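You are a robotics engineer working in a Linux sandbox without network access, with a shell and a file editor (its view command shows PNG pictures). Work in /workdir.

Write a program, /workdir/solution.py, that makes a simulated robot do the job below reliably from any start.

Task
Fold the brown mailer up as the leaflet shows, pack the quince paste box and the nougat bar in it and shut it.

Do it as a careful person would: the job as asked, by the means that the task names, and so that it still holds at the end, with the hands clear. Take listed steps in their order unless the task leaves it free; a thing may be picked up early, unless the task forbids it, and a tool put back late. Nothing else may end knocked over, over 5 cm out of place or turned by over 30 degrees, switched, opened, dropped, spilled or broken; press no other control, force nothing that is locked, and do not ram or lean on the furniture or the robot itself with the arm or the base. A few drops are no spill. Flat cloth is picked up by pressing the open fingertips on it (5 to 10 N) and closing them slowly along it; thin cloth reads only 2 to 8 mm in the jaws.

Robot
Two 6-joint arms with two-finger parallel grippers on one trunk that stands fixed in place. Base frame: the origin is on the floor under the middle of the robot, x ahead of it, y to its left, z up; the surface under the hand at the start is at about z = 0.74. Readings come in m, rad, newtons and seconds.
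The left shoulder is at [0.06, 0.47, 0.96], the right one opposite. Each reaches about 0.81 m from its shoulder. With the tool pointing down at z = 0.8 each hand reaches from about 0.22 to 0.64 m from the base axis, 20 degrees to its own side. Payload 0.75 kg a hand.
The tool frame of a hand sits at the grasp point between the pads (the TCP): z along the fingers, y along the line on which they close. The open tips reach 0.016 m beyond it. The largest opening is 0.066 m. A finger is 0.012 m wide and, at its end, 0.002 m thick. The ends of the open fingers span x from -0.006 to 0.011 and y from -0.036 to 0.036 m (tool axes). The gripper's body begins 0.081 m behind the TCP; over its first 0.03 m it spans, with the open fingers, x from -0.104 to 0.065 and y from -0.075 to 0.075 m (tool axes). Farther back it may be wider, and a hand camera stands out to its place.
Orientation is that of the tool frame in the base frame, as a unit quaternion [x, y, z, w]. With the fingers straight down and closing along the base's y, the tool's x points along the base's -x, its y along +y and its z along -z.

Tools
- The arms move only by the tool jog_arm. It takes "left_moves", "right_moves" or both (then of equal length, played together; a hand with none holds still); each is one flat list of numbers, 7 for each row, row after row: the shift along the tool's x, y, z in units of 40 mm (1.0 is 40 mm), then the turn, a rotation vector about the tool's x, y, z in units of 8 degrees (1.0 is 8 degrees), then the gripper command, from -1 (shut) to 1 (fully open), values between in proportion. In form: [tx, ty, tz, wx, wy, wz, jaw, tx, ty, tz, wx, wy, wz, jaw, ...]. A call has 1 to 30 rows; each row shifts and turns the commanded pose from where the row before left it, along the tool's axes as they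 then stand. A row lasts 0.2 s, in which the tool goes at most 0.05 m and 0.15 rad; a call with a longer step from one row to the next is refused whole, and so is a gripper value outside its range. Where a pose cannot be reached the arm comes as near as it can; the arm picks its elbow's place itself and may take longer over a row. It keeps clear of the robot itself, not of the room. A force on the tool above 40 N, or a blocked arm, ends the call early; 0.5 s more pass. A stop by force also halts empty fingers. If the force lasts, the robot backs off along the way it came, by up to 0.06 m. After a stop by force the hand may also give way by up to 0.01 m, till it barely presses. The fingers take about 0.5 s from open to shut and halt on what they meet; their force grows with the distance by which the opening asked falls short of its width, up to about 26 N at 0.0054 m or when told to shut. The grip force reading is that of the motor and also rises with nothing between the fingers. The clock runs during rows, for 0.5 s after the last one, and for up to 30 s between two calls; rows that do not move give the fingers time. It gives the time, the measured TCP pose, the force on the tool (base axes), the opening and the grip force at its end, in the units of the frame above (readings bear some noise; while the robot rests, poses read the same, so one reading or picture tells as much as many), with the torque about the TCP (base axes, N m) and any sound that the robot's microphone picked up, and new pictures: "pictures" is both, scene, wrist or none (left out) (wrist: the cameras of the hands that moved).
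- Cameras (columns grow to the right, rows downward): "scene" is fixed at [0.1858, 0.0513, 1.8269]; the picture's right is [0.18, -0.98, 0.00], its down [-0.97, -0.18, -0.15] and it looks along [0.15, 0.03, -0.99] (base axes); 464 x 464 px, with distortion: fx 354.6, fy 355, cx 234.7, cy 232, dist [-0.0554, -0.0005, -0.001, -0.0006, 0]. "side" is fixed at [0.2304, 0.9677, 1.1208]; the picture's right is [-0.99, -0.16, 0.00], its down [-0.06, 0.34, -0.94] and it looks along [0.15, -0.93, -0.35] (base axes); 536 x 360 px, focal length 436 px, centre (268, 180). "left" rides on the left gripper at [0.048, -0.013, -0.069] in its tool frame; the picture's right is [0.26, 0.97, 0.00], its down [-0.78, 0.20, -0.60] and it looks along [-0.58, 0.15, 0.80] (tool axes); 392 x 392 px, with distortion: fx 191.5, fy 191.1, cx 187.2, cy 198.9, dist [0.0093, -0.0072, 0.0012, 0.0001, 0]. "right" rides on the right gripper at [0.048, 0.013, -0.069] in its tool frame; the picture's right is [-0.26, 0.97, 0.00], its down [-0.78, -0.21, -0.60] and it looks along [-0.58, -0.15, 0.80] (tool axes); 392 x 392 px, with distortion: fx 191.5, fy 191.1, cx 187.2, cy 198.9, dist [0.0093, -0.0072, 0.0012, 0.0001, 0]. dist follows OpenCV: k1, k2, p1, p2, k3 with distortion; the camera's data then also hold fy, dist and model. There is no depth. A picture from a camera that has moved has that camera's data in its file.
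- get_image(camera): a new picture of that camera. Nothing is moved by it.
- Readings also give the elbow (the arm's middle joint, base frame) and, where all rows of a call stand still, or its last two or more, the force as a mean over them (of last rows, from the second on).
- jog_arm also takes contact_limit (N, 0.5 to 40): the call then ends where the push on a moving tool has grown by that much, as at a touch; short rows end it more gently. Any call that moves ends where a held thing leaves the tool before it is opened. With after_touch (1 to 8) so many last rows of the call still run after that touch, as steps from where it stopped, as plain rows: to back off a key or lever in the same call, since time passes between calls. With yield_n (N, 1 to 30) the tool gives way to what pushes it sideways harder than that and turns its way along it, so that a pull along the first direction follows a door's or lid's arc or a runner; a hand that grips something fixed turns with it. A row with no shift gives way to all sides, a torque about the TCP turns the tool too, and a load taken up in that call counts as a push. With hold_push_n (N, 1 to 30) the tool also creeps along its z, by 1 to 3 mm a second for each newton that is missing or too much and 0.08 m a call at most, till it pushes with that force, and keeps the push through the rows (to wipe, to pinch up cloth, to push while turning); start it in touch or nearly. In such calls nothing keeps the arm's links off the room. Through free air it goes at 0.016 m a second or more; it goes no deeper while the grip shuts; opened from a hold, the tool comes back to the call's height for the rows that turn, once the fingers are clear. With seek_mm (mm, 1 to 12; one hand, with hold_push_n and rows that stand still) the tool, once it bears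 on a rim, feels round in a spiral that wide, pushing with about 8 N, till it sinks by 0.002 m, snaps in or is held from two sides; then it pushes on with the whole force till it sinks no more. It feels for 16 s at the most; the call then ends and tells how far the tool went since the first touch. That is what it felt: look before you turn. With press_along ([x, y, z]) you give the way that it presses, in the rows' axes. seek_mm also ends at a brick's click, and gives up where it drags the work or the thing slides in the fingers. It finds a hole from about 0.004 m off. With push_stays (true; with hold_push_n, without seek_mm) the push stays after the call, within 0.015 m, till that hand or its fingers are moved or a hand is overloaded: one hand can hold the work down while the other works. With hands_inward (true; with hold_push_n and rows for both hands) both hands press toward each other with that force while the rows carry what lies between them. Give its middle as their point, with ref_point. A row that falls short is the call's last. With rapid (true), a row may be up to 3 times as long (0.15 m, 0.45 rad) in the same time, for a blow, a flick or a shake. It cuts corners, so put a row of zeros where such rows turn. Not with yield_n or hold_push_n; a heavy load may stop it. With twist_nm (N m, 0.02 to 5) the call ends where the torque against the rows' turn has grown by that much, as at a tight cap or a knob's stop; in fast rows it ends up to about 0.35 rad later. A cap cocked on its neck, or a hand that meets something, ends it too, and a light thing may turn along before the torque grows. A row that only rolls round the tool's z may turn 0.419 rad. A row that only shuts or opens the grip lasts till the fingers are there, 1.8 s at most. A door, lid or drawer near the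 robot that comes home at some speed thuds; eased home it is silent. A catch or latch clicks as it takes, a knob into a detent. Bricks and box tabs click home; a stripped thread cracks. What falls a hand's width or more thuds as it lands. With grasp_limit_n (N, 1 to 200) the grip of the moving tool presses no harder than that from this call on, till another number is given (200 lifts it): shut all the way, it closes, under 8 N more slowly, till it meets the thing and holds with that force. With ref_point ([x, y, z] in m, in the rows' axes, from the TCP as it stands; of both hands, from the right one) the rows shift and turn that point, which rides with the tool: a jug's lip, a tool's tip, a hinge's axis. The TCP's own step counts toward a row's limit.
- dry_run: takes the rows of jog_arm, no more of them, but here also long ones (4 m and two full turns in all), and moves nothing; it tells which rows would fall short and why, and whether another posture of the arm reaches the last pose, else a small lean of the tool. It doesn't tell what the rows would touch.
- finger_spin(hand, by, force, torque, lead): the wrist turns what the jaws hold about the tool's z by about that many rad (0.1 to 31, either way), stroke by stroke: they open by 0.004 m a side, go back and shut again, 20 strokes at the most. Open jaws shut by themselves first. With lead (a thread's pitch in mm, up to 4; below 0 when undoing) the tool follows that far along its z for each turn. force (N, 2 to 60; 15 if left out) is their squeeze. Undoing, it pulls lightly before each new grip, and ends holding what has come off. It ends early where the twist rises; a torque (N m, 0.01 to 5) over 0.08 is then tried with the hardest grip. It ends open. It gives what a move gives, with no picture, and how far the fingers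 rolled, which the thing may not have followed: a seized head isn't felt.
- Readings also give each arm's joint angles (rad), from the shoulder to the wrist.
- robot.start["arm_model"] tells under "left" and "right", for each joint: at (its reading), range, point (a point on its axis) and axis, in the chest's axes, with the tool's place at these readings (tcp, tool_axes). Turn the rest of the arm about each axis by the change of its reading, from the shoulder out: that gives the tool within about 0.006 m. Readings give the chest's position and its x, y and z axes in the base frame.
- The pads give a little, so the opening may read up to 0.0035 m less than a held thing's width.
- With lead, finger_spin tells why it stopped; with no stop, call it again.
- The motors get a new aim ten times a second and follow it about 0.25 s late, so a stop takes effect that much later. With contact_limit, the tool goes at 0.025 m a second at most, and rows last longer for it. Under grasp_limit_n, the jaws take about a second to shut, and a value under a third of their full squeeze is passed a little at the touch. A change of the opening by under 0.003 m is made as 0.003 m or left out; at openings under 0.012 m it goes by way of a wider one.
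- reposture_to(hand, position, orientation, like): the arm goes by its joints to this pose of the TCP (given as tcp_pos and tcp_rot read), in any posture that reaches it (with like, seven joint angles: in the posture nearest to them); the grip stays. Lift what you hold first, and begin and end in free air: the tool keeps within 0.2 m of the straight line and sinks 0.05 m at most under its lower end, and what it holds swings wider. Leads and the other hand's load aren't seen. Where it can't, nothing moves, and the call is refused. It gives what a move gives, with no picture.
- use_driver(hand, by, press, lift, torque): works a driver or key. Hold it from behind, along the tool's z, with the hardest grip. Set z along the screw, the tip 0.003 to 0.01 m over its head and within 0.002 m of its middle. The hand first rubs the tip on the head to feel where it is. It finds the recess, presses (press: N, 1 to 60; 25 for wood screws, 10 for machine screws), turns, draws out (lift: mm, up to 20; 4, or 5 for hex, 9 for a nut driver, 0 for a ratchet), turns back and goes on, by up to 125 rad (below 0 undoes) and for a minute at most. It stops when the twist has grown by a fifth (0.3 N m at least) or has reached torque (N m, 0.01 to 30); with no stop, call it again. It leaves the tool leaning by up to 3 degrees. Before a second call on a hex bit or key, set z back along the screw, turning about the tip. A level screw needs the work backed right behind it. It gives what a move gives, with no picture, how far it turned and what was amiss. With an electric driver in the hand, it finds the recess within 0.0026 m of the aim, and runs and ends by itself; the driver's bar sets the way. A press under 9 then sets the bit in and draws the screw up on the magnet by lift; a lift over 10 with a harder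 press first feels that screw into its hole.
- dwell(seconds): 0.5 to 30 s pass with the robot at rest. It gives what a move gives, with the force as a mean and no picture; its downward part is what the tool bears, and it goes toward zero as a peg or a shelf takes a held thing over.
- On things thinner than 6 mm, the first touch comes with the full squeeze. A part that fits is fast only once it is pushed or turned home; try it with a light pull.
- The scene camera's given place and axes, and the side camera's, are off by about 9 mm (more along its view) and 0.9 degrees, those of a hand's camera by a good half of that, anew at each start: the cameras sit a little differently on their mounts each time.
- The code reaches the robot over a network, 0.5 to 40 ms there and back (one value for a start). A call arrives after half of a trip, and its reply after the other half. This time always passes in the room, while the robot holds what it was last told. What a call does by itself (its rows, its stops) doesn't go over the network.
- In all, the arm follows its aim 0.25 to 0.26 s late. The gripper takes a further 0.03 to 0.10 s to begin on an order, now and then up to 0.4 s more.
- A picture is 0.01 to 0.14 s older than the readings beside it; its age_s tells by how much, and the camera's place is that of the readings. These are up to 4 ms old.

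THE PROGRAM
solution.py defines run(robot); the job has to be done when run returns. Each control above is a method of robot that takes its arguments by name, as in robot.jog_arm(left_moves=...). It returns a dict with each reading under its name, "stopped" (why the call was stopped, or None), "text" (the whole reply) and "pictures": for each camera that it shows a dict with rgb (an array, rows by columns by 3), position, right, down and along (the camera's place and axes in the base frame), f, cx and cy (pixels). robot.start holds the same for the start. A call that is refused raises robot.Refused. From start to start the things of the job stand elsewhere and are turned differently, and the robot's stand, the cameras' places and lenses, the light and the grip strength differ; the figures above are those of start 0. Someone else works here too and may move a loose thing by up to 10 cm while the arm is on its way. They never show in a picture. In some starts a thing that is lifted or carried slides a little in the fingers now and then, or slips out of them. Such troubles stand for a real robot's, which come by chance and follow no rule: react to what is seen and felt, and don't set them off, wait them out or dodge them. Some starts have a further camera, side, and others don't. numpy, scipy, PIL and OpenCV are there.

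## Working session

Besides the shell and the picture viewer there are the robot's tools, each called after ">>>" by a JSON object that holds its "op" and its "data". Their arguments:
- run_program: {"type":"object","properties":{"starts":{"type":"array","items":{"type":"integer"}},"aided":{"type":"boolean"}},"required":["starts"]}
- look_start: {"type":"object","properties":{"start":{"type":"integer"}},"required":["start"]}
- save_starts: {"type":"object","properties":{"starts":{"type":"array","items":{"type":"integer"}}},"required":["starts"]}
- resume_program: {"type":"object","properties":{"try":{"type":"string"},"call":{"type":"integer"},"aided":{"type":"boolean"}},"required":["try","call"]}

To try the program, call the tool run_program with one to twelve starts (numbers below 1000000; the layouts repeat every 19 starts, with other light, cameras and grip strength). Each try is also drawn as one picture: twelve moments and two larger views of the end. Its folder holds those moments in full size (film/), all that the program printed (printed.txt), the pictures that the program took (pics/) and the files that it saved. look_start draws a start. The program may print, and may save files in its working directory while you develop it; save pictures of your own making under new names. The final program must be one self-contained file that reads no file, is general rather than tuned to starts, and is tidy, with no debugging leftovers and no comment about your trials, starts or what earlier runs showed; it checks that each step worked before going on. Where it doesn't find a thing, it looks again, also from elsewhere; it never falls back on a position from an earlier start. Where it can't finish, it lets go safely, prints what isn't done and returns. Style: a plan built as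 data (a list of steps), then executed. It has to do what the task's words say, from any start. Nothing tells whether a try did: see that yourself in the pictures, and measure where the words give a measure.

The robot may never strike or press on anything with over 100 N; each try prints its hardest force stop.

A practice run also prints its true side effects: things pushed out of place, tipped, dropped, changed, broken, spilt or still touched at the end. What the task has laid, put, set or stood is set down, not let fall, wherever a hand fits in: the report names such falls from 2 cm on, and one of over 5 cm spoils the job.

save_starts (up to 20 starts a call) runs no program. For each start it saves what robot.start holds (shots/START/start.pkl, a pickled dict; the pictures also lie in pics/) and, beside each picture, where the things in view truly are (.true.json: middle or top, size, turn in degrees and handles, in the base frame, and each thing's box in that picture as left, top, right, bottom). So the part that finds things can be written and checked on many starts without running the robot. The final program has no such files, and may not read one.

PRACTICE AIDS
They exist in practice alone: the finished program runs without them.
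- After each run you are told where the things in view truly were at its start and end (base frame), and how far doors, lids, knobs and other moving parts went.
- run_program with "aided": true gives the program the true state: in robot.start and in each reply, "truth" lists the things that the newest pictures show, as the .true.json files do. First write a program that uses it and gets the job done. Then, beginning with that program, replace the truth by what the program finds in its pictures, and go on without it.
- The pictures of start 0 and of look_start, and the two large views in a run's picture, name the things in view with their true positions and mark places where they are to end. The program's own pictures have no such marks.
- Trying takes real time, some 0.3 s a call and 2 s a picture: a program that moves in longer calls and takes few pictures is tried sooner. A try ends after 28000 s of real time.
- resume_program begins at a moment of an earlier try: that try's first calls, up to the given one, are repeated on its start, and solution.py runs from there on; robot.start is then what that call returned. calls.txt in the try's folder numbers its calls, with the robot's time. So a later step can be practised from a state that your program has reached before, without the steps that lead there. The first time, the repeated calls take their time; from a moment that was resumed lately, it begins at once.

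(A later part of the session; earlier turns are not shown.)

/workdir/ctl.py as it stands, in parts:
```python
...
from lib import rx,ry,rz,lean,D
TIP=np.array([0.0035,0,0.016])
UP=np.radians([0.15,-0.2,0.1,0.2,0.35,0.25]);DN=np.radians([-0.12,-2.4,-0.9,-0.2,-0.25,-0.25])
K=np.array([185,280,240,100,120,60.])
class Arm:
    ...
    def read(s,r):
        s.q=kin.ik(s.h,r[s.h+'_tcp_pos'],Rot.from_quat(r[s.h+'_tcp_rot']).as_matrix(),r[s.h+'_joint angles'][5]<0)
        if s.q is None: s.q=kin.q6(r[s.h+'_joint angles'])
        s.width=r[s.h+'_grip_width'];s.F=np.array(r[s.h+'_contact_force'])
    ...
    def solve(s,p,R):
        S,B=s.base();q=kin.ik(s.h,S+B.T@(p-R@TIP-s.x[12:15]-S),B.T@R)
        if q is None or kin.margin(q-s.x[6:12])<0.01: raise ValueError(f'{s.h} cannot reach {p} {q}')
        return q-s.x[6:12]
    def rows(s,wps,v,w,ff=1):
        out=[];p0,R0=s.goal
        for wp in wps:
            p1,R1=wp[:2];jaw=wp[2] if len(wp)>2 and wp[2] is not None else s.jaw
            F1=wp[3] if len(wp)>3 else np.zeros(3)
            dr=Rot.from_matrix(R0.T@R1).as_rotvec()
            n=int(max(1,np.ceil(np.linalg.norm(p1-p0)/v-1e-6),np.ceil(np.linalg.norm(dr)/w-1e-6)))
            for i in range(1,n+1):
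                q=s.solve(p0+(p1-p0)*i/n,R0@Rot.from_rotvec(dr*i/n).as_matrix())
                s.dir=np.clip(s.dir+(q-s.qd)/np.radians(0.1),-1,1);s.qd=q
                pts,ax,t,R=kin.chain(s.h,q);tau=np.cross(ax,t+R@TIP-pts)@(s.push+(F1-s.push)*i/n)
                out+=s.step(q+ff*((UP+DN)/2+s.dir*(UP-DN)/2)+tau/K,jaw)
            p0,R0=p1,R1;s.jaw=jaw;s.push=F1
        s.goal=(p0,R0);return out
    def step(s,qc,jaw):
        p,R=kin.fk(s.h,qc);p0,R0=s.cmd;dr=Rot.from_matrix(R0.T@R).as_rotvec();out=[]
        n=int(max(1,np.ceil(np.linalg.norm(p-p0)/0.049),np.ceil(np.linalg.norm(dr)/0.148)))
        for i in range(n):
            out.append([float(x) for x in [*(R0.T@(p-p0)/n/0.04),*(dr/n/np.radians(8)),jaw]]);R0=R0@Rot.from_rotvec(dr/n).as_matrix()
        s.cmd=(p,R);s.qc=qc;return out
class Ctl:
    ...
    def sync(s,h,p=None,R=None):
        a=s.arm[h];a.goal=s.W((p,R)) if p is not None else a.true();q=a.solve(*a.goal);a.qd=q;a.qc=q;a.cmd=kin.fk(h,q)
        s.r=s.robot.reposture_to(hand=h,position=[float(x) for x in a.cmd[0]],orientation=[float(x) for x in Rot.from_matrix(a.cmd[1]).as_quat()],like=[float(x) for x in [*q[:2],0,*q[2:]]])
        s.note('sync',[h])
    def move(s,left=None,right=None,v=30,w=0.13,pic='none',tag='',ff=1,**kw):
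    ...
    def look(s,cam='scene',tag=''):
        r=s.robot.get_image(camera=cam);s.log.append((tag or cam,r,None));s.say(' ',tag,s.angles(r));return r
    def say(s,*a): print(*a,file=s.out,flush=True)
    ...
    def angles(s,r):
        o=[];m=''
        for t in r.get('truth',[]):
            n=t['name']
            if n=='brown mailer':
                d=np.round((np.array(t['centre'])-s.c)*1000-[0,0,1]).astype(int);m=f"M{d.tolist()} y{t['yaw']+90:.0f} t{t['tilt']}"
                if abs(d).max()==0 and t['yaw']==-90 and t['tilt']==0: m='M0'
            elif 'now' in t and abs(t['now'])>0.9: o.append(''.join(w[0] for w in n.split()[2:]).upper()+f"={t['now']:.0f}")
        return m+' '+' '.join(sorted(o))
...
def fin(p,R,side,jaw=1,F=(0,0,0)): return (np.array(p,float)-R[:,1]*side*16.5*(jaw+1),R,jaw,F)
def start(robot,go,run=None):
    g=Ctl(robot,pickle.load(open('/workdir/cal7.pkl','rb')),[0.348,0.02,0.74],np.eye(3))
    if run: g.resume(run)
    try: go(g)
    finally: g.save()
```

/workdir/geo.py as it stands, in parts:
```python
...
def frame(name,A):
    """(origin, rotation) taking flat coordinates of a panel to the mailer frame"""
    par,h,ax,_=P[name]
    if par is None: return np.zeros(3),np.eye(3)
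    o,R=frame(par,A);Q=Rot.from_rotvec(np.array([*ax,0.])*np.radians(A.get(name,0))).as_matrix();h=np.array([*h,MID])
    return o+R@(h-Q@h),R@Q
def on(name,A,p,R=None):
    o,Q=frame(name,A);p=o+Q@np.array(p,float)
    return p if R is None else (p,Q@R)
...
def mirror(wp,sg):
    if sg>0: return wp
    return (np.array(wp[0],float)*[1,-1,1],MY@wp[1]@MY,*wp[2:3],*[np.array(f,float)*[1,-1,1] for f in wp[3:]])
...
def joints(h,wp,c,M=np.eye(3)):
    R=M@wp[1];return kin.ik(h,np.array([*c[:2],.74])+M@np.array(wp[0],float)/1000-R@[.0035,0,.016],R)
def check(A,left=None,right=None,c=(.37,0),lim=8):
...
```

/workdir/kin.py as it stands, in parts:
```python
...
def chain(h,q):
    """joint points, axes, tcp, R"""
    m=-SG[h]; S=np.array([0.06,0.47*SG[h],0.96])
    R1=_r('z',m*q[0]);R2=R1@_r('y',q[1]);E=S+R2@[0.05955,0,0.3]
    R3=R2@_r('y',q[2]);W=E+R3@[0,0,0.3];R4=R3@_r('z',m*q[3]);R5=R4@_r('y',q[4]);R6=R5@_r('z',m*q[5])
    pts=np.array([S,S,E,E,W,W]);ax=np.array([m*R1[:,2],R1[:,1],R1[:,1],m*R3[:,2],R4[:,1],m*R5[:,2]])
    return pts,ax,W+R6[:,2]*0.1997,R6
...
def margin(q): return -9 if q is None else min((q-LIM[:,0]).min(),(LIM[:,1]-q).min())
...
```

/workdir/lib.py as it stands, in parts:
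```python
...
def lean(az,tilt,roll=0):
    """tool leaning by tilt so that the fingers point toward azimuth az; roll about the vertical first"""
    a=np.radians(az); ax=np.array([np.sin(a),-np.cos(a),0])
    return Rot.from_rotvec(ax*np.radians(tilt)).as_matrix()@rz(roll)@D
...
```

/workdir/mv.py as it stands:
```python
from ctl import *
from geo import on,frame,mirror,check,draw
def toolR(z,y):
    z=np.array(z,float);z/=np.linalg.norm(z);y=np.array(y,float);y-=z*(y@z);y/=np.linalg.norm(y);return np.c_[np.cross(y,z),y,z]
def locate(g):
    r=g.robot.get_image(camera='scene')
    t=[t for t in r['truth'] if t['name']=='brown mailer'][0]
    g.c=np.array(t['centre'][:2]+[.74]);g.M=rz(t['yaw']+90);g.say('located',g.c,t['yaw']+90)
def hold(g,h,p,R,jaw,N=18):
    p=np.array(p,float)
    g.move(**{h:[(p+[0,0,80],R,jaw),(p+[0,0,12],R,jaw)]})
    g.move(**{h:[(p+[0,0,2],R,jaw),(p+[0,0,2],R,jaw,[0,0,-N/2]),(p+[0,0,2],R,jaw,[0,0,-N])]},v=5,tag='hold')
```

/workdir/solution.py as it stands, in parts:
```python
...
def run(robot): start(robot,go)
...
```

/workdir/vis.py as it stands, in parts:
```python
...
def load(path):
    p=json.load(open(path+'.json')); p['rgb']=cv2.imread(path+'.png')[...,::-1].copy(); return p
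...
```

```bash
cd /workdir; grep -v '^[0-9]*  ' $(ls -d runs/* | tail -n 1)/out.txt
```

```text
2 sync R[-3, -152, 132] e[-3.0, -1.6, -17.8] F[3, 6, -1] | M0 
3 sync L[144, 202, 144] e[-5.8, 2.4, -6.4] F[-6, 4, -1] | M0 
located [0.348 0.02  0.74 ] 0.0
6 hold R[4, -47, 1] e[-1.2, -1.7, -1.3] F[3, 4, 20] | M0 
test left 178 15 8 20
10 in L[177, 102, 6] e[-0.9, 0.1, -1.7] F[-7, 10, 3] | M0 
11 press L[177, 102, 6] e[-0.8, 0.1, -1.9] F[6, 6, 21] | M0 
14 wait L[177, 102, 6] e[-0.8, 0.1, -1.9] F[5, 6, 21] | M0 
14 ease L[177, 101, 6] e[-0.9, -0.2, -1.7] F[-7, 11, 3] | M0 
16 lift L[177, 97, 28] e[-1.1, 5.0, -10.0] F[0, 7, -3] | M0 BW=1.8 L=0.9 LLW=19
18 off L[176, 123, 94] e[-1.8, 0.7, -4.7] F[9, -5, -2] | M[1, -1, 0] y0 t0 LLW=2.6
test left 82 15 8 10
22 in L[81, 107, 7] e[-0.8, -0.7, -1.0] F[-5, 9, 0] | M[1, -1, 0] y0 t0 LLW=2.6
23 press L[81, 107, 6] e[-0.7, -0.9, -1.5] F[-2, 11, 11] | M[1, -1, 0] y0 t0 LLW=2.6
25 wait L[81, 106, 6] e[-0.9, -1.0, -1.5] F[-4, 13, 11] | M[1, -1, 0] y0 t0 LLW=2.6
26 ease L[81, 106, 6] e[-0.9, -1.1, -1.4] F[-2, 9, 4] | M[1, -1, 0] y0 t0 LLW=2.6
28 lift L[81, 99, 33] e[-1.2, 0.6, -3.4] F[1, 4, -2] | M[1, -1, 0] y-1 t0 LBE=31 LLW=2.6
30 off L[81, 129, 97] e[-1.5, 1.1, -1.3] F[4, -4, -2] | M[1, -1, 0] y-1 t0 LBE=9.2 LLW=2.6
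test left -82 15 8 20
34 in L[-82, 107, 8] e[0.4, -0.7, 0.3] F[-3, 12, 2] | M[0, -1, 0] y0 t0 LBE=9.2
35 press L[-82, 107, 6] e[0.1, -0.4, -1.9] F[0, 10, 14] | M[0, -1, 0] y0 t0 LBE=9.2
37 wait L[-82, 107, 6] e[0.3, -0.5, -2.0] F[-1, 11, 14] | M[0, -1, 0] y0 t0 LBE=9.2
38 ease L[-82, 107, 6] e[-0.0, -0.9, -1.9] F[-3, 11, 1] | M[0, -1, 0] y0 t0 LBE=9.2
40 lift L[-81, 96, 38] e[0.6, -2.9, 1.5] F[-2, 5, -4] | M[0, -1, 0] y0 t0 LBE=9.2 LFE=38
42 off L[-81, 128, 101] e[0.8, -0.6, 2.7] F[3, -4, -2] | M[0, -1, 0] y0 t0 LFE=13
test left 0 15 8 20
46 in L[0, 188, 8] e[0.4, -1.2, 0.2] F[-5, 9, 2] | M[0, -1, 0] y0 t0 LBE=9.2 LFE=13
47 press L[0, 188, 7] e[0.1, -1.1, -1.0] F[-2, 11, 17] | M[0, -1, 0] y0 t0 LBE=9.2 LFE=13
49 wait L[0, 188, 7] e[0.2, -1.1, -1.0] F[-2, 12, 18] | M[0, -1, 0] y0 t0 LBE=9.2 LFE=13
50 ease L[0, 187, 7] e[0.2, -1.3, -0.8] F[-5, 9, 2] | M[0, -1, 0] y0 t0 LBE=9.2 LFE=13
53 lift L[0, 161, 84] e[-0.3, -5.1, 2.2] F[-1, 1, -4] | M[1, -2, 0] y0 t0 LBE=9.2 LFE=13 LOW=0.5
55 off L[0, 209, 140] e[0.2, -0.3, 2.6] F[4, -3, -1] | M[1, -2, 0] y0 t0 LOW=0.5
located [0.346 0.016 0.74 ] 0.0
62 hold L[5, 47, 0] e[-0.4, 1.7, -2.1] F[4, -7, 25] | M0 LBE=9.2 LFE=13 LLW=2.6
test right 178 8 8 20
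67 in R[178, -102, 2] e[0.1, -1.6, -1.5] F[-5, -10, 5] | M0 LBE=9.2 LFE=13
68 press R[178, -102, 2] e[0.2, -1.1, -1.8] F[-2, -11, 19] | M0 LBE=9.2 LFE=13
70 wait R[178, -102, 2] e[0.2, -1.1, -1.9] F[-1, -11, 19] | M0 LBE=9.2 LFE=13
71 ease R[179, -102, 2] e[0.9, -0.9, -1.8] F[4, -3, 10] | M0 LBE=9.2 LFE=13
73 lift R[179, -95, 28] e[0.7, -3.4, -6.4] F[-4, -9, 0] | M[1, 1, 0] y1 t0 BW=1.9 L=1.0 LBE=9.2 LFE=13 RLW=22
75 off R[177, -123, 87] e[-1.2, -1.6, -7.3] F[11, 8, -2] | M[1, 1, 0] y1 t0 LBE=9.2 LFE=13 LLW=2.7 RLW=3.7
test right 82 25 8 20
79 in R[80, -108, 13] e[-2.2, 1.2, -0.4] F[-4, -8, 2] | M[1, 1, 0] y1 t0 LBE=9.2 LFE=13 RLW=3.7
80 press R[80, -108, 12] e[-2.1, 1.5, -0.6] F[2, -10, 22] | M[1, 1, 0] y1 t0 LBE=9.2 LFE=13 RLW=3.7
82 wait R[80, -108, 12] e[-2.0, 1.6, -0.5] F[1, -10, 23] | M[1, 1, 0] y1 t0 LBE=9.2 LFE=13 RLW=3.7
83 ease R[80, -108, 13] e[-1.9, 1.6, -0.3] F[-5, -11, 6] | M[1, 1, 0] y1 t0 LBE=9.2 LFE=13 RLW=3.7
85 lift R[77, -96, 39] e[-5.2, 4.8, -3.6] F[-1, -1, -3] | M[2, 1, 0] y1 t0 LBE=9.2 LFE=13 RBE=2.5 RLW=3.7
87 off R[81, -131, 103] e[-0.6, -0.8, -0.9] F[6, 5, -1] | M[2, 1, 0] y1 t0 LBE=9.2 LFE=13 RBE=2.5 RLW=3.7
test right -82 8 8 20
91 in R[-83, -107, 2] e[-1.0, -0.7, -1.2] F[-5, -16, 3] | M[1, 1, 0] y1 t0 LBE=9.2 LFE=13 RBE=2.5
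92 press R[-83, -107, 2] e[-1.4, -0.5, -1.8] F[-1, -11, 18] | M[1, 1, 0] y1 t0 LBE=9.2 LFE=13 RBE=2.5
94 wait R[-83, -107, 2] e[-1.3, -0.5, -1.8] F[-1, -12, 22] | M[1, 1, 0] y1 t0 LBE=9.2 LFE=13 RBE=2.5
95 ease R[-83, -107, 2] e[-1.1, -0.5, -1.6] F[-4, -15, 4] | M[1, 1, 0] y1 t0 LBE=9.2 LFE=13 RBE=2.5
97 lift R[-83, -98, 32] e[-1.4, -0.7, -0.7] F[-2, -10, 0] | M[1, 1, 0] y1 t0 LBE=9.2 LFE=13 RBE=2.5 RFE=35
99 off R[-81, -128, 96] e[1.0, 0.1, 1.5] F[3, 5, -2] | M[1, 2, 0] y1 t0 LBE=9.2 LFE=13 RFE=12
test right 0 25 8 20
103 in R[1, -190, 13] e[1.3, 1.1, 0.4] F[-7, -13, 5] | M[1, 2, 0] y1 t0 LBE=9.2 LFE=13 RBE=2.5 RFE=12
104 press R[1, -189, 13] e[1.3, 1.3, 0.2] F[-1, -12, 24] | M[1, 2, 0] y1 t0 LBE=9.2 LFE=13 RBE=2.5 RFE=12
106 wait R[1, -189, 13] e[1.5, 1.4, 0.2] F[-1, -11, 22] | M[1, 2, 0] y1 t0 LBE=9.2 LFE=13 RBE=2.6 RFE=12
107 ease R[1, -189, 13] e[1.4, 1.4, 0.4] F[-4, -11, 7] | M[1, 2, 0] y1 t0 LBE=9.2 LFE=13 RBE=2.6 RFE=12
111 lift R[-3, -164, 89] e[-2.5, 4.0, 2.1] F[-1, 0, -4] | M[2, 2, 0] y1 t0 LBE=9.2 LFE=13 RBE=2.6 RFE=12 RIW=-0.6 ROW=0.7 RWT=-0.8
112 off R[-1, -212, 145] e[-0.8, 0.0, 2.8] F[4, 3, -1] | M[2, 2, 0] y1 t0 LBE=9.2 LFE=13 LLW=2.7 RIW=-0.6 ROW=0.7 RWT=-0.8
```

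```bash
cd /workdir
python - <<'E'
import re
s=open('/workdir/ctl.py').read()
s=s.replace('''f"={t[chr(110)+chr(111)+chr(119)]:.{1 if abs(t[chr(110)+chr(111)+chr(119)])<10 else 0}f}")''','''f"={t['now']:.0f}")''').replace('abs(t["now"])>0.45',"abs(t['now'])>0.9")
open('/workdir/ctl.py','w').write(s)
E
cat fr.py | head -40
cat > fr2.py <<'E'
import pickle,numpy as np,kin
from scipy.spatial.transform import Rotation as Rot
np.set_printoptions(precision=2,suppress=True,linewidth=160)
import cv2
# lever features
def feats(h,q):
    pts,ax,t,R=kin.chain(h,q);g=np.array([0,0,-1.])
    tq=lambda j,p:np.cross(p-pts[j],g)@ax[j]
    S,E,W=pts[0],pts[2],pts[4];Hd=W+R[:,2]*.09-R[:,0]*0.01
    m=[(0.8,(S+E)/2,1),(0.8,(E+W)/2,3),(0.9,Hd,5)]
    return np.array([sum(9.8*a*tq(j,p) for a,p,k in m if k>=j) for j in range(6)])
if __name__=='__main__':
  ims=[]
  for run in('005_start7','005_start9'):
    L=pickle.load(open(f'runs/{run}/log.pkl','rb'))
    for h in kin.SG:
        X=[]
        for tag,r,c in L:
            if tag!='cal' or h not in r['pictures']: continue
            q=kin.ik(h,r[h+'_tcp_pos'],Rot.from_quat(r[h+'_tcp_rot']).as_matrix());qc=kin.ik(h,*c[h])
            X.append(np.r_[feats(h,q),np.degrees(qc-q)])
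        X=np.array(X);row=[]
        for j in range(6):
            im=np.full((200,200,3),255,np.uint8);gs=[1,14,8,1,1,.2][j];es=[.5,3.5,1.5,.7,.7,.7][j]
            cv2.line(im,(0,100),(200,100),(200,200,200));cv2.line(im,(100,0),(100,200),(200,200,200));cv2.rectangle(im,(0,0),(199,199),0)
            for x in X: cv2.circle(im,(int(100+x[j]/gs*100),int(100-x[6+j]/es*100)),2,(0,0,255),-1)
            cv2.putText(im,f'{run[-1]}{h[0]} j{j+1} g{gs} e{es}',(3,12),0,.4,0);row.append(im)
        ims.append(np.hstack(row))
  cv2.imwrite('v/a.png',np.vstack(ims))
E
python fr2.py
```

```text
import pickle,kin,numpy as np,sys
from scipy.spatial.transform import Rotation as Rot
np.set_printoptions(precision=2,suppress=True,linewidth=200)
def jac(h,q):
    pts,ax,p,R=kin.chain(h,q); return np.vstack([np.cross(ax,p-pts).T,ax.T])
def grav(h,q):
    pts,ax,p,R=kin.chain(h,q); S,E,W=pts[0],pts[2],pts[4]
    out=[]
    for X,n in(((S+E)/2,2),((E+W)/2,4),(W+R[:,2]*0.08,6)):
        t=np.cross(ax,X-pts)@[0,0,1.];t[n:]=0;out.append(t)
    return np.array(out)
if __name__=='__main__':
  for run in sys.argv[1:]:
    L=pickle.load(open(f'runs/{run}/log.pkl','rb'))
    for h in kin.SG:
        E=[];T=[];G=[]
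        for tag,r,c in L:
            if tag!='cal' or h not in r['pictures']: continue
            R=Rot.from_quat(r[h+'_tcp_rot']).as_matrix()
            q=kin.ik(h,r[h+'_tcp_pos'],R);qc=kin.ik(h,*c[h])
            tau=jac(h,q).T@np.r_[r[h+'_contact_force'],r[h+'_ft_torque']]
            E.append(np.degrees(qc-q));T.append(tau);G.append(grav(h,q))
            if h=='left' and run==sys.argv[1]: print(E[-1],tau,G[-1].sum(0)[1:])
        E,T,G=map(np.array,(E,T,G))
        for j in range(6):
            A=np.c_[T[:,j],G[:,:,j].sum(1),np.ones(len(T))];x=np.linalg.lstsq(A,E[:,j],rcond=None)[0]
            print(run,h,j,'deg/Nm, grav, const',x,'res',np.std(A@x-E[:,j]).round(2),'range',E[:,j].min().round(2),E[:,j].max().round(2))
```

View /workdir/v/a.png

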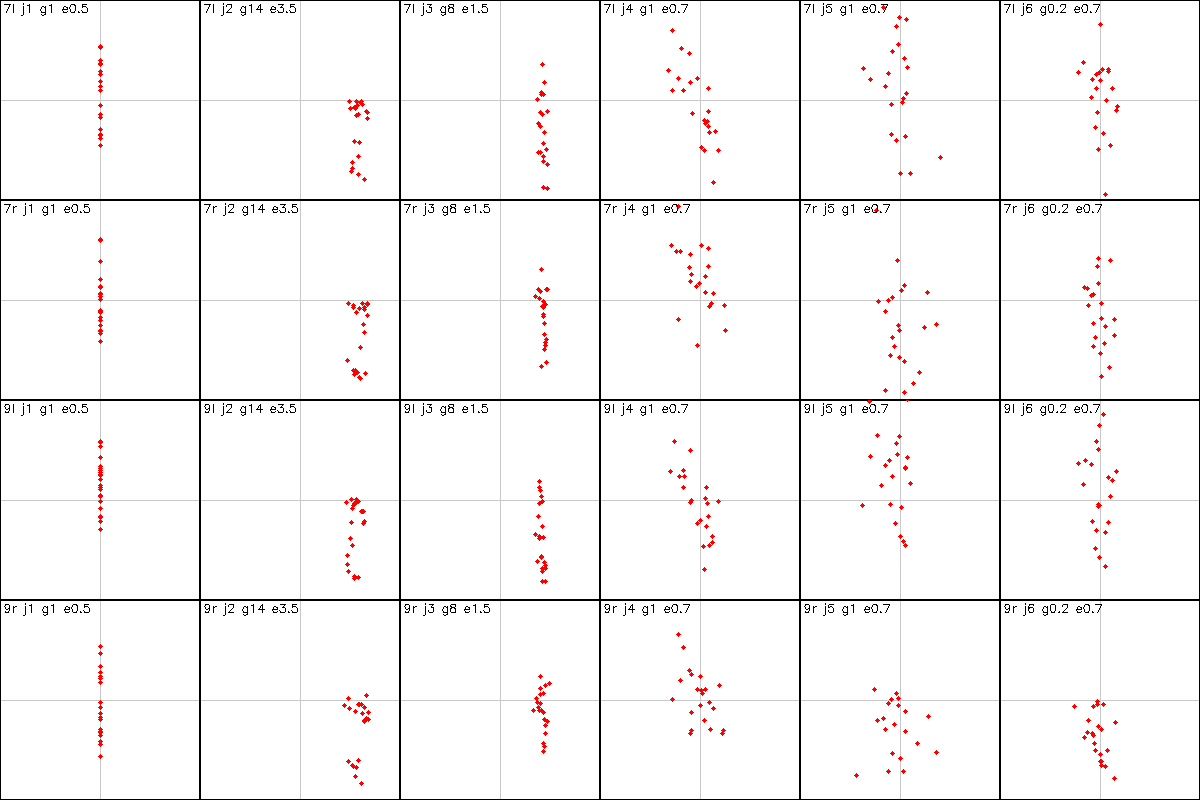

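```bash
cd /workdir; cat > fr3.py <<'E'
from fr2 import *
import sys
def data(runs):
    X={h:[] for h in kin.SG}
    for run in runs:
        L=pickle.load(open(f'runs/{run}/log.pkl','rb'));last={}
        for tag,r,c in L:
            if not c: continue
            for h,a in c.items():
                if h in last and tag in('','off','deck','fr') and np.abs(a['qd']-last[h]).max()>1e-3 and not a['push'].any():
                    X[h].append(np.r_[feats(h,a['q']),np.degrees(a['qc']-a['q']),np.degrees(a['qd']-last[h])*0+a['dir']])
                last[h]=a['qd']
    return {h:np.array(x) for h,x in X.items()}
if __name__=='__main__':
  ims=[]
  for runs in sys.argv[1:]:
    for h,X in data(runs.split(',')).items():
        row=[]
        for j in range(6):
            im=np.full((250,250,3),255,np.uint8);gs=[1,12,6,1,1,.2][j];es=[.5,4,1.8,.8,.8,.8][j]
            cv2.line(im,(0,125),(250,125),(200,200,200));cv2.line(im,(125,0),(125,250),(200,200,200));cv2.rectangle(im,(0,0),(249,249),0)
            for x in X: cv2.circle(im,(int(125+x[j]/gs*125),int(125-x[6+j]/es*125)),2,(0,0,255) if x[12+j]>.99 else (255,0,0) if x[12+j]<-.99 else (0,200,0),-1)
            cv2.putText(im,f'{runs[-1]}{h[0]} j{j+1} g{gs} e{es}',(3,12),0,.4,0);row.append(im)
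        ims.append(np.hstack(row))
  cv2.imwrite('v/a.png',np.vstack(ims))
E
cat > solution.py <<'E'
import sys; sys.path.insert(0,'/workdir')
from mv import *
import geo
def run(robot): start(robot,go)
def go(g):
    g.sync('right',[0,-250,200],D);g.sync('left',[0,250,200],D)
    rng=np.random.default_rng(2)
    n=0
    while n<24:
        R=lean(rng.uniform(-130,20),rng.uniform(0,65),rng.uniform(-100,30))
        p=np.array([rng.uniform(-40,190),rng.uniform(130,330),rng.uniform(130,200)])
        d=rng.normal(size=3);d*=15/np.linalg.norm(d);R2=R@Rot.from_rotvec(rng.normal(size=3)*.03).as_matrix()
        try:
            qs=[g.arm[h].solve(*g.W(mirror(w,sg))[:2]) for h,sg in kin.SG.items() for w in((p,R),(p+d,R2))]
        except ValueError: continue
        if min(q[4] for q in qs)<.35 or min(kin.margin(q) for q in qs)<.2 or min(q[2] for q in qs)<.7: continue
        n+=1
        try:
            for w in((p,R),(p+d,R2),(p,R)): g.move(left=[w],right=[mirror(w,-1)],v=30 if w[0] is p else 6,tag='fr')
        except ValueError: g.sync('right',[0,-250,200],D);g.sync('left',[0,250,200],D)
E
```

```text
(no output)
```

>>> {"op": "run_program", "data": {"starts": [7,12], "aided": true}}

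```text
start 7: the program ran to its end; ended at 105 s after 74 calls; force stops 0; side effects: none; picture: runs/014_start7/film.png
truly, at the start (base frame, m): brown mailer middle [0.348, 0.02, 0.741], turned -90.0 degrees; quince paste box middle [0.379, -0.353, 0.749], turned -91.0 degrees; brown mailer inside top [0.352, 0.02, 0.743], turned -90.0 degrees; nougat bar middle [0.384, 0.422, 0.749], turned 41.0 degrees; brown mailer left inner wall middle [0.348, 0.214, 0.741], turned to 0.0 degrees (shut 90.0, open 0.0); brown mailer left wall top middle [0.348, 0.18, 0.741], turned to 0.0 degrees (shut 90.0, open 0.0); brown mailer left back ear middle [0.435, 0.135, 0.741], turned to 0.0 degrees (shut 90.0, open 0.0); brown mailer left outer wall middle [0.348, 0.145, 0.741], turned to -0.0 degrees (shut 90.0, open 0.0); brown mailer left lid wing middle [0.523, 0.125, 0.741], turned to 0.0 degrees (shut 90.0, open 0.0); brown mailer left front ear middle [0.261, 0.135, 0.741], turned to -0.0 degrees (shut 90.0, open 0.0); brown mailer back wall middle [0.436, 0.02, 0.741], turned to -0.0 degrees (shut 90.0, open 0.0); brown mailer right front ear middle [0.261, -0.095, 0.741], turned to -0.0 degrees (shut 90.0, open 0.0); brown mailer right outer wall middle [0.348, -0.105, 0.741], turned to -0.0 degrees (shut 90.0, open 0.0); brown mailer lid middle [0.522, 0.02, 0.741], turned to -0.0 degrees (shut 90.0, open 0.0); brown mailer right wall top middle [0.348, -0.14, 0.741], turned to 0.0 degrees (shut 90.0, open 0.0); brown mailer front wall middle [0.26, 0.02, 0.741], turned to 0.0 degrees (shut 90.0, open 0.0)
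truly, at the end (base frame, m): brown mailer middle [0.348, 0.02, 0.741], turned -90.0 degrees; quince paste box middle [0.379, -0.353, 0.749], turned -91.0 degrees; brown mailer inside top [0.352, 0.02, 0.743], turned -90.0 degrees; nougat bar middle [0.384, 0.422, 0.749], turned 41.0 degrees; brown mailer right lid wing middle [0.523, -0.085, 0.741], turned to 0.0 degrees (shut 90.0, open 0.0); brown mailer left lid wing middle [0.523, 0.125, 0.741], turned to 0.0 degrees (shut 90.0, open 0.0); brown mailer right inner wall middle [0.348, -0.174, 0.741], turned to 0.0 degrees (shut 90.0, open 0.0); brown mailer left inner wall middle [0.348, 0.214, 0.741], turned to 0.0 degrees (shut 90.0, open 0.0); brown mailer right back ear middle [0.435, -0.095, 0.741], turned to 0.0 degrees (shut 90.0, open 0.0); brown mailer left back ear middle [0.435, 0.135, 0.741], turned to 0.0 degrees (shut 90.0, open 0.0); brown mailer right wall top middle [0.348, -0.14, 0.741], turned to 0.0 degrees (shut 90.0, open 0.0); brown mailer left wall top middle [0.348, 0.18, 0.741], turned to 0.0 degrees (shut 90.0, open 0.0); brown mailer right outer wall middle [0.348, -0.105, 0.741], turned to -0.0 degrees (shut 90.0, open 0.0); brown mailer left outer wall middle [0.348, 0.145, 0.741], turned to -0.0 degrees (shut 90.0, open 0.0); brown mailer lid middle [0.522, 0.02, 0.741], turned to -0.0 degrees (shut 90.0, open 0.0); mailer leaflet middle [0.782, 0.102, 0.873], turned -80.0 degrees
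truly, parts that move: brown mailer left inner wall turns from 90 (shut) to 0 (open) degrees: 0 at the start, 0 to 0 on the way, 0 at the end; brown mailer left wall top turns from 90 (shut) to 0 (open) degrees: 0 at the start, 0 to 0 on the way, 0 at the end; brown mailer left back ear turns from 90 (shut) to 0 (open) degrees: 0 at the start, 0 to 0 on the way, 0 at the end; brown mailer left outer wall turns from 90 (shut) to 0 (open) degrees: -0 at the start, -0 to -0 on the way, -0 at the end; brown mailer left lid wing turns from 90 (shut) to 0 (open) degrees: 0 at the start, 0 to 0 on the way, 0 at the end; brown mailer left front ear turns from 90 (shut) to 0 (open) degrees: -0 at the start, -0 to -0 on the way, -0 at the end; brown mailer back wall turns from 90 (shut) to 0 (open) degrees: -0 at the start, -0 to -0 on the way, -0 at the end; brown mailer right front ear turns from 90 (shut) to 0 (open) degrees: -0 at the start, -0 to -0 on the way, -0 at the end

start 12: the program crashed; ended at 46 s after 35 calls; force stops 0; side effects: none; picture: runs/014_start12/film.png
truly, at the start (base frame, m): brown mailer middle [0.348, -0.03, 0.741], turned -90.0 degrees; quince paste box middle [0.406, -0.385, 0.749], turned 8.0 degrees; brown mailer inside top [0.352, -0.03, 0.743], turned -90.0 degrees; nougat bar middle [0.402, 0.341, 0.749], turned 150.0 degrees; brown mailer right wall top middle [0.348, -0.19, 0.741], turned to 0.0 degrees (shut 90.0, open 0.0); brown mailer right outer wall middle [0.348, -0.155, 0.741], turned to -0.0 degrees (shut 90.0, open 0.0); brown mailer right inner wall middle [0.348, -0.224, 0.741], turned to 0.0 degrees (shut 90.0, open 0.0); brown mailer right back ear middle [0.435, -0.145, 0.741], turned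 to 0.0 degrees (shut 90.0, open 0.0); brown mailer right front ear middle [0.261, -0.145, 0.741], turned to -0.0 degrees (shut 90.0, open 0.0); brown mailer right lid wing middle [0.523, -0.135, 0.741], turned to 0.0 degrees (shut 90.0, open 0.0); brown mailer back wall middle [0.436, -0.03, 0.741], turned to -0.0 degrees (shut 90.0, open 0.0); brown mailer front wall middle [0.26, -0.03, 0.741], turned to 0.0 degrees (shut 90.0, open 0.0); brown mailer left wall top middle [0.348, 0.13, 0.741], turned to 0.0 degrees (shut 90.0, open 0.0); brown mailer left inner wall middle [0.348, 0.164, 0.741], turned to 0.0 degrees (shut 90.0, open 0.0); brown mailer left outer wall middle [0.348, 0.095, 0.741], turned to -0.0 degrees (shut 90.0, open 0.0); brown mailer lid middle [0.522, -0.03, 0.741], turned to -0.0 degrees (shut 90.0, open 0.0)
truly, at the end (base frame, m): brown mailer middle [0.348, -0.03, 0.741], turned -90.0 degrees; quince paste box middle [0.406, -0.385, 0.749], turned 8.0 degrees; brown mailer inside top [0.352, -0.03, 0.743], turned -90.0 degrees; nougat bar middle [0.402, 0.341, 0.749], turned 150.0 degrees; brown mailer right inner wall middle [0.348, -0.224, 0.741], turned to 0.0 degrees (shut 90.0, open 0.0); brown mailer right wall top middle [0.348, -0.19, 0.741], turned to 0.0 degrees (shut 90.0, open 0.0); brown mailer left inner wall middle [0.348, 0.164, 0.741], turned to 0.0 degrees (shut 90.0, open 0.0); brown mailer right outer wall middle [0.348, -0.155, 0.741], turned to -0.0 degrees (shut 90.0, open 0.0); brown mailer left wall top middle [0.348, 0.13, 0.741], turned to 0.0 degrees (shut 90.0, open 0.0); brown mailer right back ear middle [0.435, -0.145, 0.741], turned to 0.0 degrees (shut 90.0, open 0.0); brown mailer right front ear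 middle [0.261, -0.145, 0.741], turned to -0.0 degrees (shut 90.0, open 0.0); brown mailer left outer wall middle [0.348, 0.095, 0.741], turned to -0.0 degrees (shut 90.0, open 0.0); brown mailer left back ear middle [0.435, 0.085, 0.741], turned to 0.0 degrees (shut 90.0, open 0.0); brown mailer right lid wing middle [0.523, -0.135, 0.741], turned to 0.0 degrees (shut 90.0, open 0.0); brown mailer left lid wing middle [0.523, 0.075, 0.741], turned to 0.0 degrees (shut 90.0, open 0.0); brown mailer back wall middle [0.436, -0.03, 0.741], turned to -0.0 degrees (shut 90.0, open 0.0)
truly, parts that move: brown mailer right wall top turns from 90 (shut) to 0 (open) degrees: 0 at the start, 0 to 0 on the way, 0 at the end; brown mailer right outer wall turns from 90 (shut) to 0 (open) degrees: -0 at the start, -0 to -0 on the way, -0 at the end; brown mailer right inner wall turns from 90 (shut) to 0 (open) degrees: 0 at the start, 0 to 0 on the way, 0 at the end; brown mailer right back ear turns from 90 (shut) to 0 (open) degrees: 0 at the start, 0 to 0 on the way, 0 at the end; brown mailer right front ear turns from 90 (shut) to 0 (open) degrees: -0 at the start, -0 to -0 on the way, -0 at the end; brown mailer right lid wing turns from 90 (shut) to 0 (open) degrees: 0 at the start, 0 to 0 on the way, 0 at the end; brown mailer back wall turns from 90 (shut) to 0 (open) degrees: -0 at the start, -0 to -0 on the way, -0 at the end; brown mailer front wall turns from 90 (shut) to 0 (open) degrees: 0 at the start, 0 to 0 on the way, 0 at the end
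Traceback (most recent call last):
  File "solution.py", line 19, in go
    for w in((p,R),(p+d,R2),(p,R)): g.move(left=[w],right=[mirror(w,-1)],v=30 if w[0] is p else 6,tag='fr')
                                    ~~~~~~^^^^^^^^^^^^^^^^^^^^^^^^^^^^^^^^^^^^^^^^^^^^^^^^^^^^^^^^^^^^^^^^^
  File "/workdir/ctl.py", line 55, in move
    rows={h:s.arm[h].rows([s.W(x) for x in wps],v/1000,w,ff) for h,wps in(('left',left),('right',right)) if wps}
            ~~~~~~~~~~~~~^^^^^^^^^^^^^^^^^^^^^^^^^^^^^^^^^^^
  File "/workdir/ctl.py", line 31, in rows
    q=s.solve(p0+(p1-p0)*i/n,R0@Rot.from_rotvec(dr*i/n).as_matrix())
  File "/workdir/ctl.py", line 21, in solve
    if q is None or kin.margin(q-s.x[6:12])<0.01: raise ValueError(f'{s.h} cannot reach {p} {q}')
                                                  ^^^^^^^^^^^^^^^^^^^^^^^^^^^^^^^^^^^^^^^^^^^^^^^
ValueError: right cannot reach [ 0.438 -0.26   0.889] [0.506 0.065 2.334 2.905 0.023 3.133]

During handling of the above exception, another exception occurred:

Traceback (most recent call last):
  File "solution.py", line 4, in run
    def run(robot): start(robot,go)
                    ~~~~~^^^^^^^^^^
  File "/workdir/ctl.py", line 97, in start
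    try: go(g)
         ~~^^^
  File "solution.py", line 20, in go
    except ValueError: g.sync('right',[0,-250,200],D);g.sync('left',[0,250,200],D)
                                                      ~~~~~~^^^^^^^^^^^^^^^^^^^^^^
  File "/workdir/ctl.py", line 52, in sync
    s.r=s.robot.reposture_to(hand=h,position=[float(x) for x in a.cmd[0]],orientation=[float(x) for x in Rot.from_matrix(a.cmd[1]).as_quat()],like=[float(x) for x in [*q[:2],0,*q[2:]]])
        ~~~~~~~~~~~~~~~~~~~~^^^^^^^^^^^^^^^^^^^^^^^^^^^^^^^^^^^^^^^^^^^^^^^^^^^^^^^^^^^^^^^^^^^^^^^^^^^^^^^^^^^^^^^^^^^^^^^^^^^^^^^^^^^^^^^^^^^^^^^^^^^^^^^^^^^^^^^^^^^^^^^^^^^^^^^^^^^^^
Refused: it found no way there; nothing moved
```

```bash
cd /workdir; python fr3.py 014_start7 014_start12; grep -c STOP runs/014*/out.txt; grep -c short runs/014*/out.txt
```

```text
runs/014_start12/out.txt:0
runs/014_start7/out.txt:0
runs/014_start12/out.txt:1
runs/014_start7/out.txt:1
```

View /workdir/v/a.png

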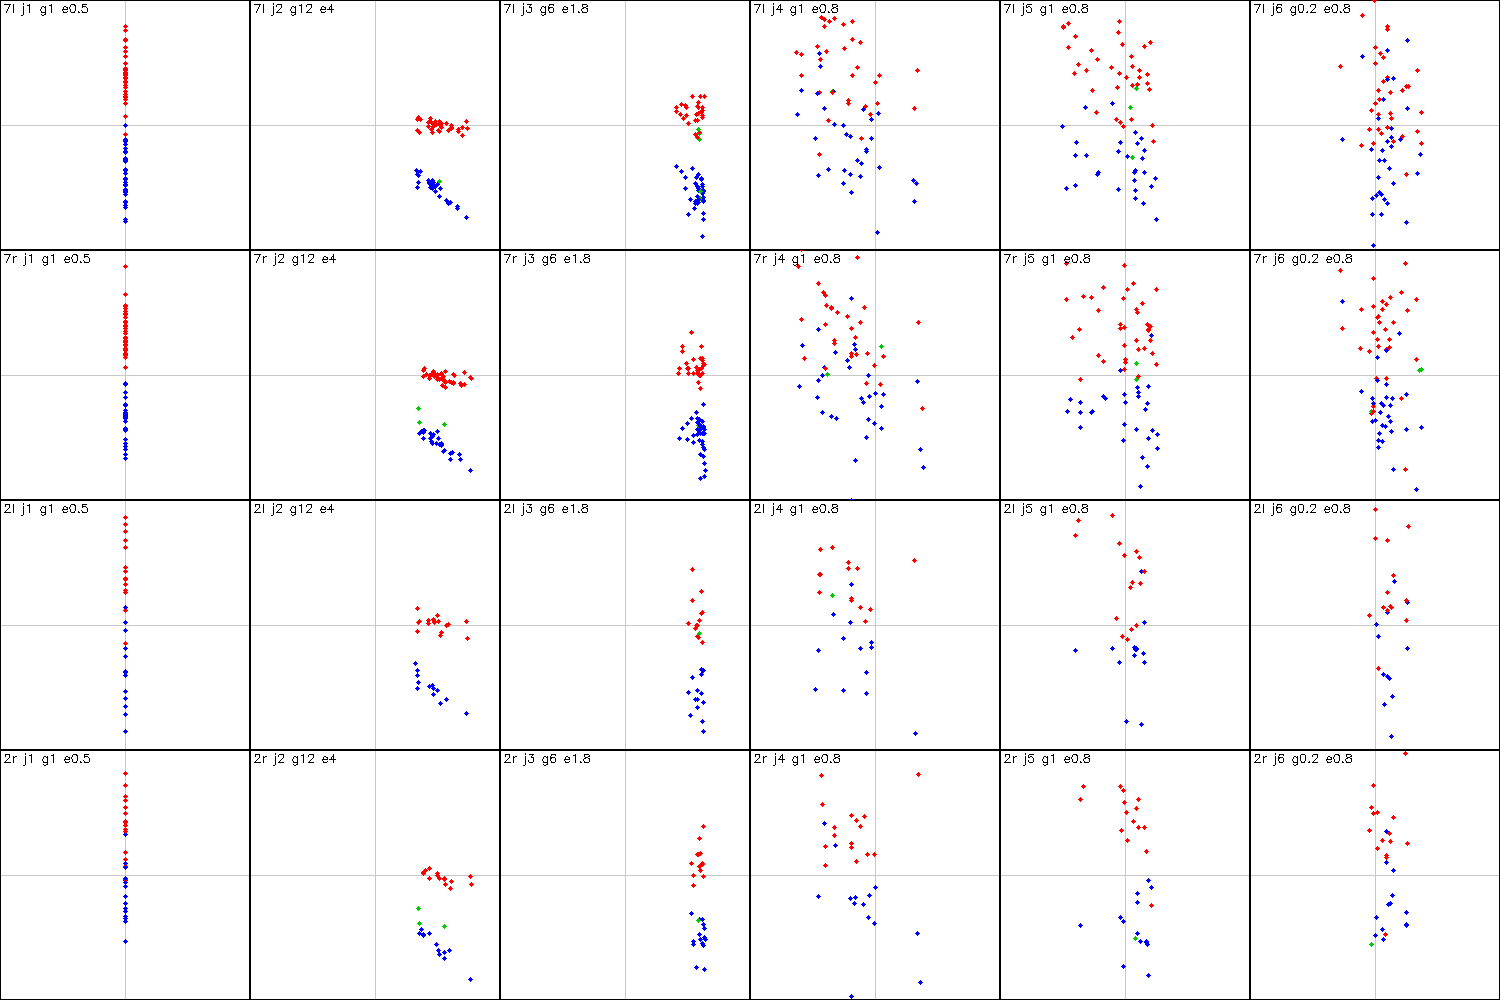

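```bash
cd /workdir; grep -h short runs/014*/out.txt | cut -c1-500; python - <<'E'
from fr3 import *
np.set_printoptions(precision=3)
for runs in(['014_start7'],['014_start12'],['014_start7','014_start12','010_start7','012_start7','013_start7']):
    X=np.vstack(list(data(runs).values()))
    print(runs,len(X))
    for j in range(6):
        k=(abs(X[:,12+j])>.99)&(abs(X[:,6:12]).max(1)<4);g=X[k,j];d=X[k,12+j];e=X[k,6+j]
        A=np.c_[g,d,d*abs(g)] if j==1 else np.c_[g,d];x=np.linalg.lstsq(A,e,rcond=None)[0];print(j+1,x,np.std(A@x-e).round(3),np.mean(A@x-e).round(3))
# is the scatter a function of the joint angle?
L=pickle.load(open('runs/014_start7/log.pkl','rb'))
for tag,r,c in L[2:20]:
    a=c['left'];print(np.degrees(a['qc']-a['q']),a['dir'],np.degrees(a['q']-kin.q6(r['left_joint angles'])))
E
```

```text
43 fr L[76, 277, 148] e[-106.2, -42.2, 0.9] F[-4, 2, 0] R[85, -277, 150] e[-97.4, 41.3, 2.7] F[-4, -2, 1] left hand out of reach, approached as far as the arm can: row 5 (row 5: the arm can't take that pose from this posture; short by 0.014 m and 0.052 rad) | M[0, -50, 0] y0 t0 
45 fr L[105, 286, 150] e[-78.0, -32.8, 2.4] F[-5, 0, 1] R[86, -277, 149] e[-97.1, 42.0, 2.1] F[-5, -2, 1] right hand out of reach, approached as far as the arm can: row 6 (row 6: the arm can't take that pose from this posture; short by 0.023 m and 0.105 rad) | M0 
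['014_start7'] 140
1 [0.    0.184] 0.089 -0.004
2 [-0.18   0.384  0.111] 0.133 0.005
3 [-0.114  0.532] 0.197 -0.0
4 [-0.554  0.223] 0.239 0.011
5 [-0.303  0.288] 0.185 -0.026
6 [-1.473  0.215] 0.286 -0.035
['014_start12'] 62
1 [0.    0.184] 0.148 -0.039
2 [-0.188  0.468  0.108] 0.177 0.0
3 [-0.111  0.553] 0.255 0.002
4 [-0.38   0.257] 0.245 0.023
5 [-0.353  0.285] 0.214 -0.043
6 [1.034 0.281] 0.323 -0.007
['014_start7', '014_start12', '010_start7', '012_start7', '013_start7'] 254
1 [0.    0.171] 0.114 -0.014
2 [-0.181  0.488  0.096] 0.158 0.008
3 [-0.119  0.505] 0.235 0.0
4 [-0.509  0.224] 0.243 0.027
5 [-0.243  0.285] 0.204 -0.042
6 [-0.259  0.219] 0.299 -0.041
[-0.26  -1.838  0.412  0.665 -0.505 -0.371] [-1. -1.  1.  1. -1. -1.] [-0.036  0.032 -0.062 -0.023  0.048  0.007]
[-0.067 -1.598 -0.205 -0.317  0.348  0.295] [-1.    -1.     0.876 -1.     1.    -1.   ] [-0.095 -0.039  0.085  0.103 -0.121 -0.078]
[ 0.033  0.251 -0.129  0.55  -0.212 -0.103] [ 1.     1.     0.947  1.    -1.     1.   ] [ 0.114 -0.086  0.051 -0.081 -0.073  0.124]
[-0.059 -0.06  -1.102 -0.188  0.367  0.475] [-1.  1. -1.  1.  1. -1.] [ 0.027 -0.035  0.044  0.153 -0.08  -0.135]
[ 0.396 -1.789 -0.95  -0.323  0.038  0.628] [ 1. -1. -1. -1.  1.  1.] [ 0.028 -0.016  0.084  0.253 -0.081 -0.057]
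[-0.263  0.081 -0.138  0.418  0.137 -0.104] [-1.  1.  1.  1. -1. -1.] [-0.056  0.054  0.081  0.234 -0.048 -0.128]
[ 0.272  0.044 -1.291  0.206  0.568  0.539] [ 1.  1. -1.  1.  1. -1.] [-0.007  0.068  0.018  0.1   -0.059 -0.064]
[-0.146 -0.162 -1.075 -0.086  0.385  0.249] [-1.  1. -1. -1.  1.  1.] [ 0.046  0.026 -0.    -0.002  0.06   0.034]
[ 0.204 -2.403  0.023  0.21  -0.192  0.107] [ 1. -1.  1.  1. -1. -1.] [ 0.061 -0.028  0.048  0.095 -0.071  0.082]
[-0.377 -1.495  0.163 -0.003 -0.089 -0.319] [-1. -1.  1. -1. -1.  1.] [ 0.006  0.048  0.032  0.003 -0.067 -0.035]
[ 0.21  -1.461  0.155  0.641 -0.289 -0.627] [ 1. -1.  1.  1. -1. -1.] [ 0.005 -0.022 -0.035 -0.035  0.058  0.026]
[-0.133  0.188 -1.128 -0.376  0.306  0.245] [-1.  1. -1. -1.  1.  1.] [ 0.049 -0.065  0.036  0.089 -0.148  0.031]
[ 0.21   0.06  -0.958 -0.085  0.234 -0.026] [ 1.  1. -1. -1.  1.  1.] [-0.027 -0.076  0.019 -0.001 -0.06  -0.042]
[-0.077 -1.84  -0.954  0.067  0.258  0.068] [-1. -1. -1.  1.  1.  1.] [ 0.025 -0.061  0.126 -0.038 -0.162  0.127]
[ 0.22  -0.013  0.187  0.035 -0.472 -0.334] [ 1.  1.  1. -1. -1. -1.] [ 0.078 -0.002  0.104 -0.007 -0.069  0.167]
[ 0.197 -0.164 -0.945  0.528 -0.166 -0.018] [ 1.  1. -1.  1. -1.  1.] [ 0.058 -0.007  0.084 -0.038 -0.145  0.134]
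[ 0.103 -0.186  0.112  0.369 -0.307 -0.275] [ 1.  1.  1.  1. -1. -1.] [-0.025 -0.011  0.096  0.116 -0.05  -0.151]
[-0.062 -1.903 -1.275 -0.327  0.503  0.301] [-1. -1. -1. -1.  1.  1.] [-0.067  0.048  0.012  0.13   0.016 -0.071]
```

```bash
cd /workdir; python - <<'E'
s=open('ctl.py').read()
s=s.replace("TIP=np.array([0.0035,0,0.016])","TIP=np.array([0.0035,0,0.0137])")
s=s.replace("UP=np.radians([0.15,-0.2,0.1,0.2,0.35,0.25]);DN=np.radians([-0.12,-2.4,-0.9,-0.2,-0.25,-0.25])",
"""SAG=np.radians([0,-.181,-.116,-.5,-.3,0]);DRAG=np.radians([.17,.45,.52,.22,.285,.22]);DRAGG=np.radians([0,.103,0,0,0,0])
def gravity(pts,ax,R):
    S,E,W=pts[0],pts[2],pts[4];out=np.zeros(6)
    for m,p,k in((7.84,(S+E)/2,2),(7.84,(E+W)/2,4),(8.82,W+R[:,2]*.09-R[:,0]*.01,6)): out[:k]-=m*np.cross(ax[:k],p-pts[:k])[:,2]
    return out""")
s=s.replace("out+=s.step(q+ff*((UP+DN)/2+s.dir*(UP-DN)/2)+tau/K,jaw)","gr=gravity(pts,ax,R);out+=s.step(q+SAG*gr+ff*s.dir*(DRAG+DRAGG*abs(gr))+tau/K,jaw)")
open('ctl.py','w').write(s)
s=open('geo.py').read().replace('[.0035,0,.016]','[.0035,0,.0137]');open('geo.py','w').write(s)
E
cat >> mv.py <<'E'
def rad(u,a): a=np.radians(a);return np.array([u[0]*np.cos(a),u[1]*np.cos(a),np.sin(a)])
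def pad(u,lam,cam=1):
    """tool with the closing axis along the outward direction u, fingers leaning inward; side = which finger is the outer one"""
    return toolR(-rad(u,90-lam),np.array([*u,0.])*cam)
def pry(g,sg,hinge,u,r,lam=12,N=8,top=38,cam=1,v=6):
    h='left' if sg>0 else 'right';mv=lambda wps,**k:g.move(**{h:[mirror(w,sg) for w in wps]},**k)
    A=pad(u,lam,cam);f=lambda p,F=(0,0,0):fin(p,A,cam,1,F);o=np.array([*hinge,0.]);U=rad(u,0);Z=np.array([0,0,1.]);e=o+U*r
    mv([f(e+U*10+Z*90),f(e+U*10+Z*14)])
    mv([f(e+U*7+Z*5),f(e+U*7+Z*.5,-2*Z),f(e+Z*.5,-2*Z),f(e-U*.5,-N/2*U-2*Z),f(e-U*.5,-N*U-2*Z)],v=4,tag='in',pic='wrist')
    mv([f(e-U*.5,-N*U-Z*k) for k in(10,20,20,20,20,20,10,2)],tag='press')
    n=int(np.ceil(np.radians(top)*r/v))
    mv([f(o+rad(u,a)*(r-.5),-rad(u,a)*N+rad(u,a+90)*1.5) for a in np.linspace(0,top,n+1)[1:]],v=50,tag='lift')
    mv([f(o+rad(u,top)*(r+8)),f(e+U*15+Z*(r*np.sin(np.radians(top))+15))],v=15,tag='off',pic='wrist')
E
cat > solution.py <<'E'
import sys; sys.path.insert(0,'/workdir')
from mv import *
def run(robot): start(robot,go)
def go(g):
    H=lean(0,12,0)
    g.sync('right',[0,-150,150],H);g.sync('left',[150,200,150],D)
    hold(g,'right',[5,-45,0],H,1,20)
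    pry(g,1,(0,93.1),(0,1),128.5,15,4,35)
    pry(g,1,(178,82),(0,1),52.4,12,8,40)
    # scoop the wing
    u=(0,1);o=np.array([180,82,1.5]);A=pad(u,42);f=lambda p,jaw=1,F=(0,0,0):fin(p,A,1,jaw,F)
    g.move(left=[f([180,150,25]),f([180,145,6])],v=15)
    g.move(left=[f([180,140,2]),f([180,122,2])],v=5,tag='under',pic='wrist')
    tip=lambda a:o+rad(u,a)*52-rad(u,48)*15-rad(u,a+90)*1.5
    g.move(left=[f(tip(a)) for a in(20,30,40,48)],v=5,tag='up')
    g.move(left=[f(o+rad(u,48)*r-rad(u,138)*2,j) for r,j in((37,0.3),(15,-.3))],v=5,tag='slide',pic='wrist')
    g.move(left=[(o+rad(u,48)*15,A,j) for j in(-.6,-1,-1,-1)],tag='pinch',pic='wrist')
    g.say('width',g.arm['left'].width,g.r['left_grasp_force'])
    g.look('side')
    R0=frame('wingL',dict(wingL=48))[1].T@A
    for b,l,w in((10,-10,48),(30,-25,45),(60,-40,35),(90,-55,20),(118,-73,0),(100,-60,0),(88,-45,0)):
        S=dict(back=b,lid=l,wingL=w)
        g.move(left=[(*on('wingL',S,[180,97,1.5],R0),-1)],v=6,w=.06,tag=f'b{b} l{l} w{w}',pic='both')
        g.say('width',g.arm['left'].width)
        if b in(60,118): g.look('side')
    g.move(left=[(*on('wingL',S,[180,97,1.5],R0),1)]*3+[(*on('wingL',S,[180,160,1.5],R0),1)],tag='open',pic='both')
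    g.look('side')
E
```

```text
(no output)
```

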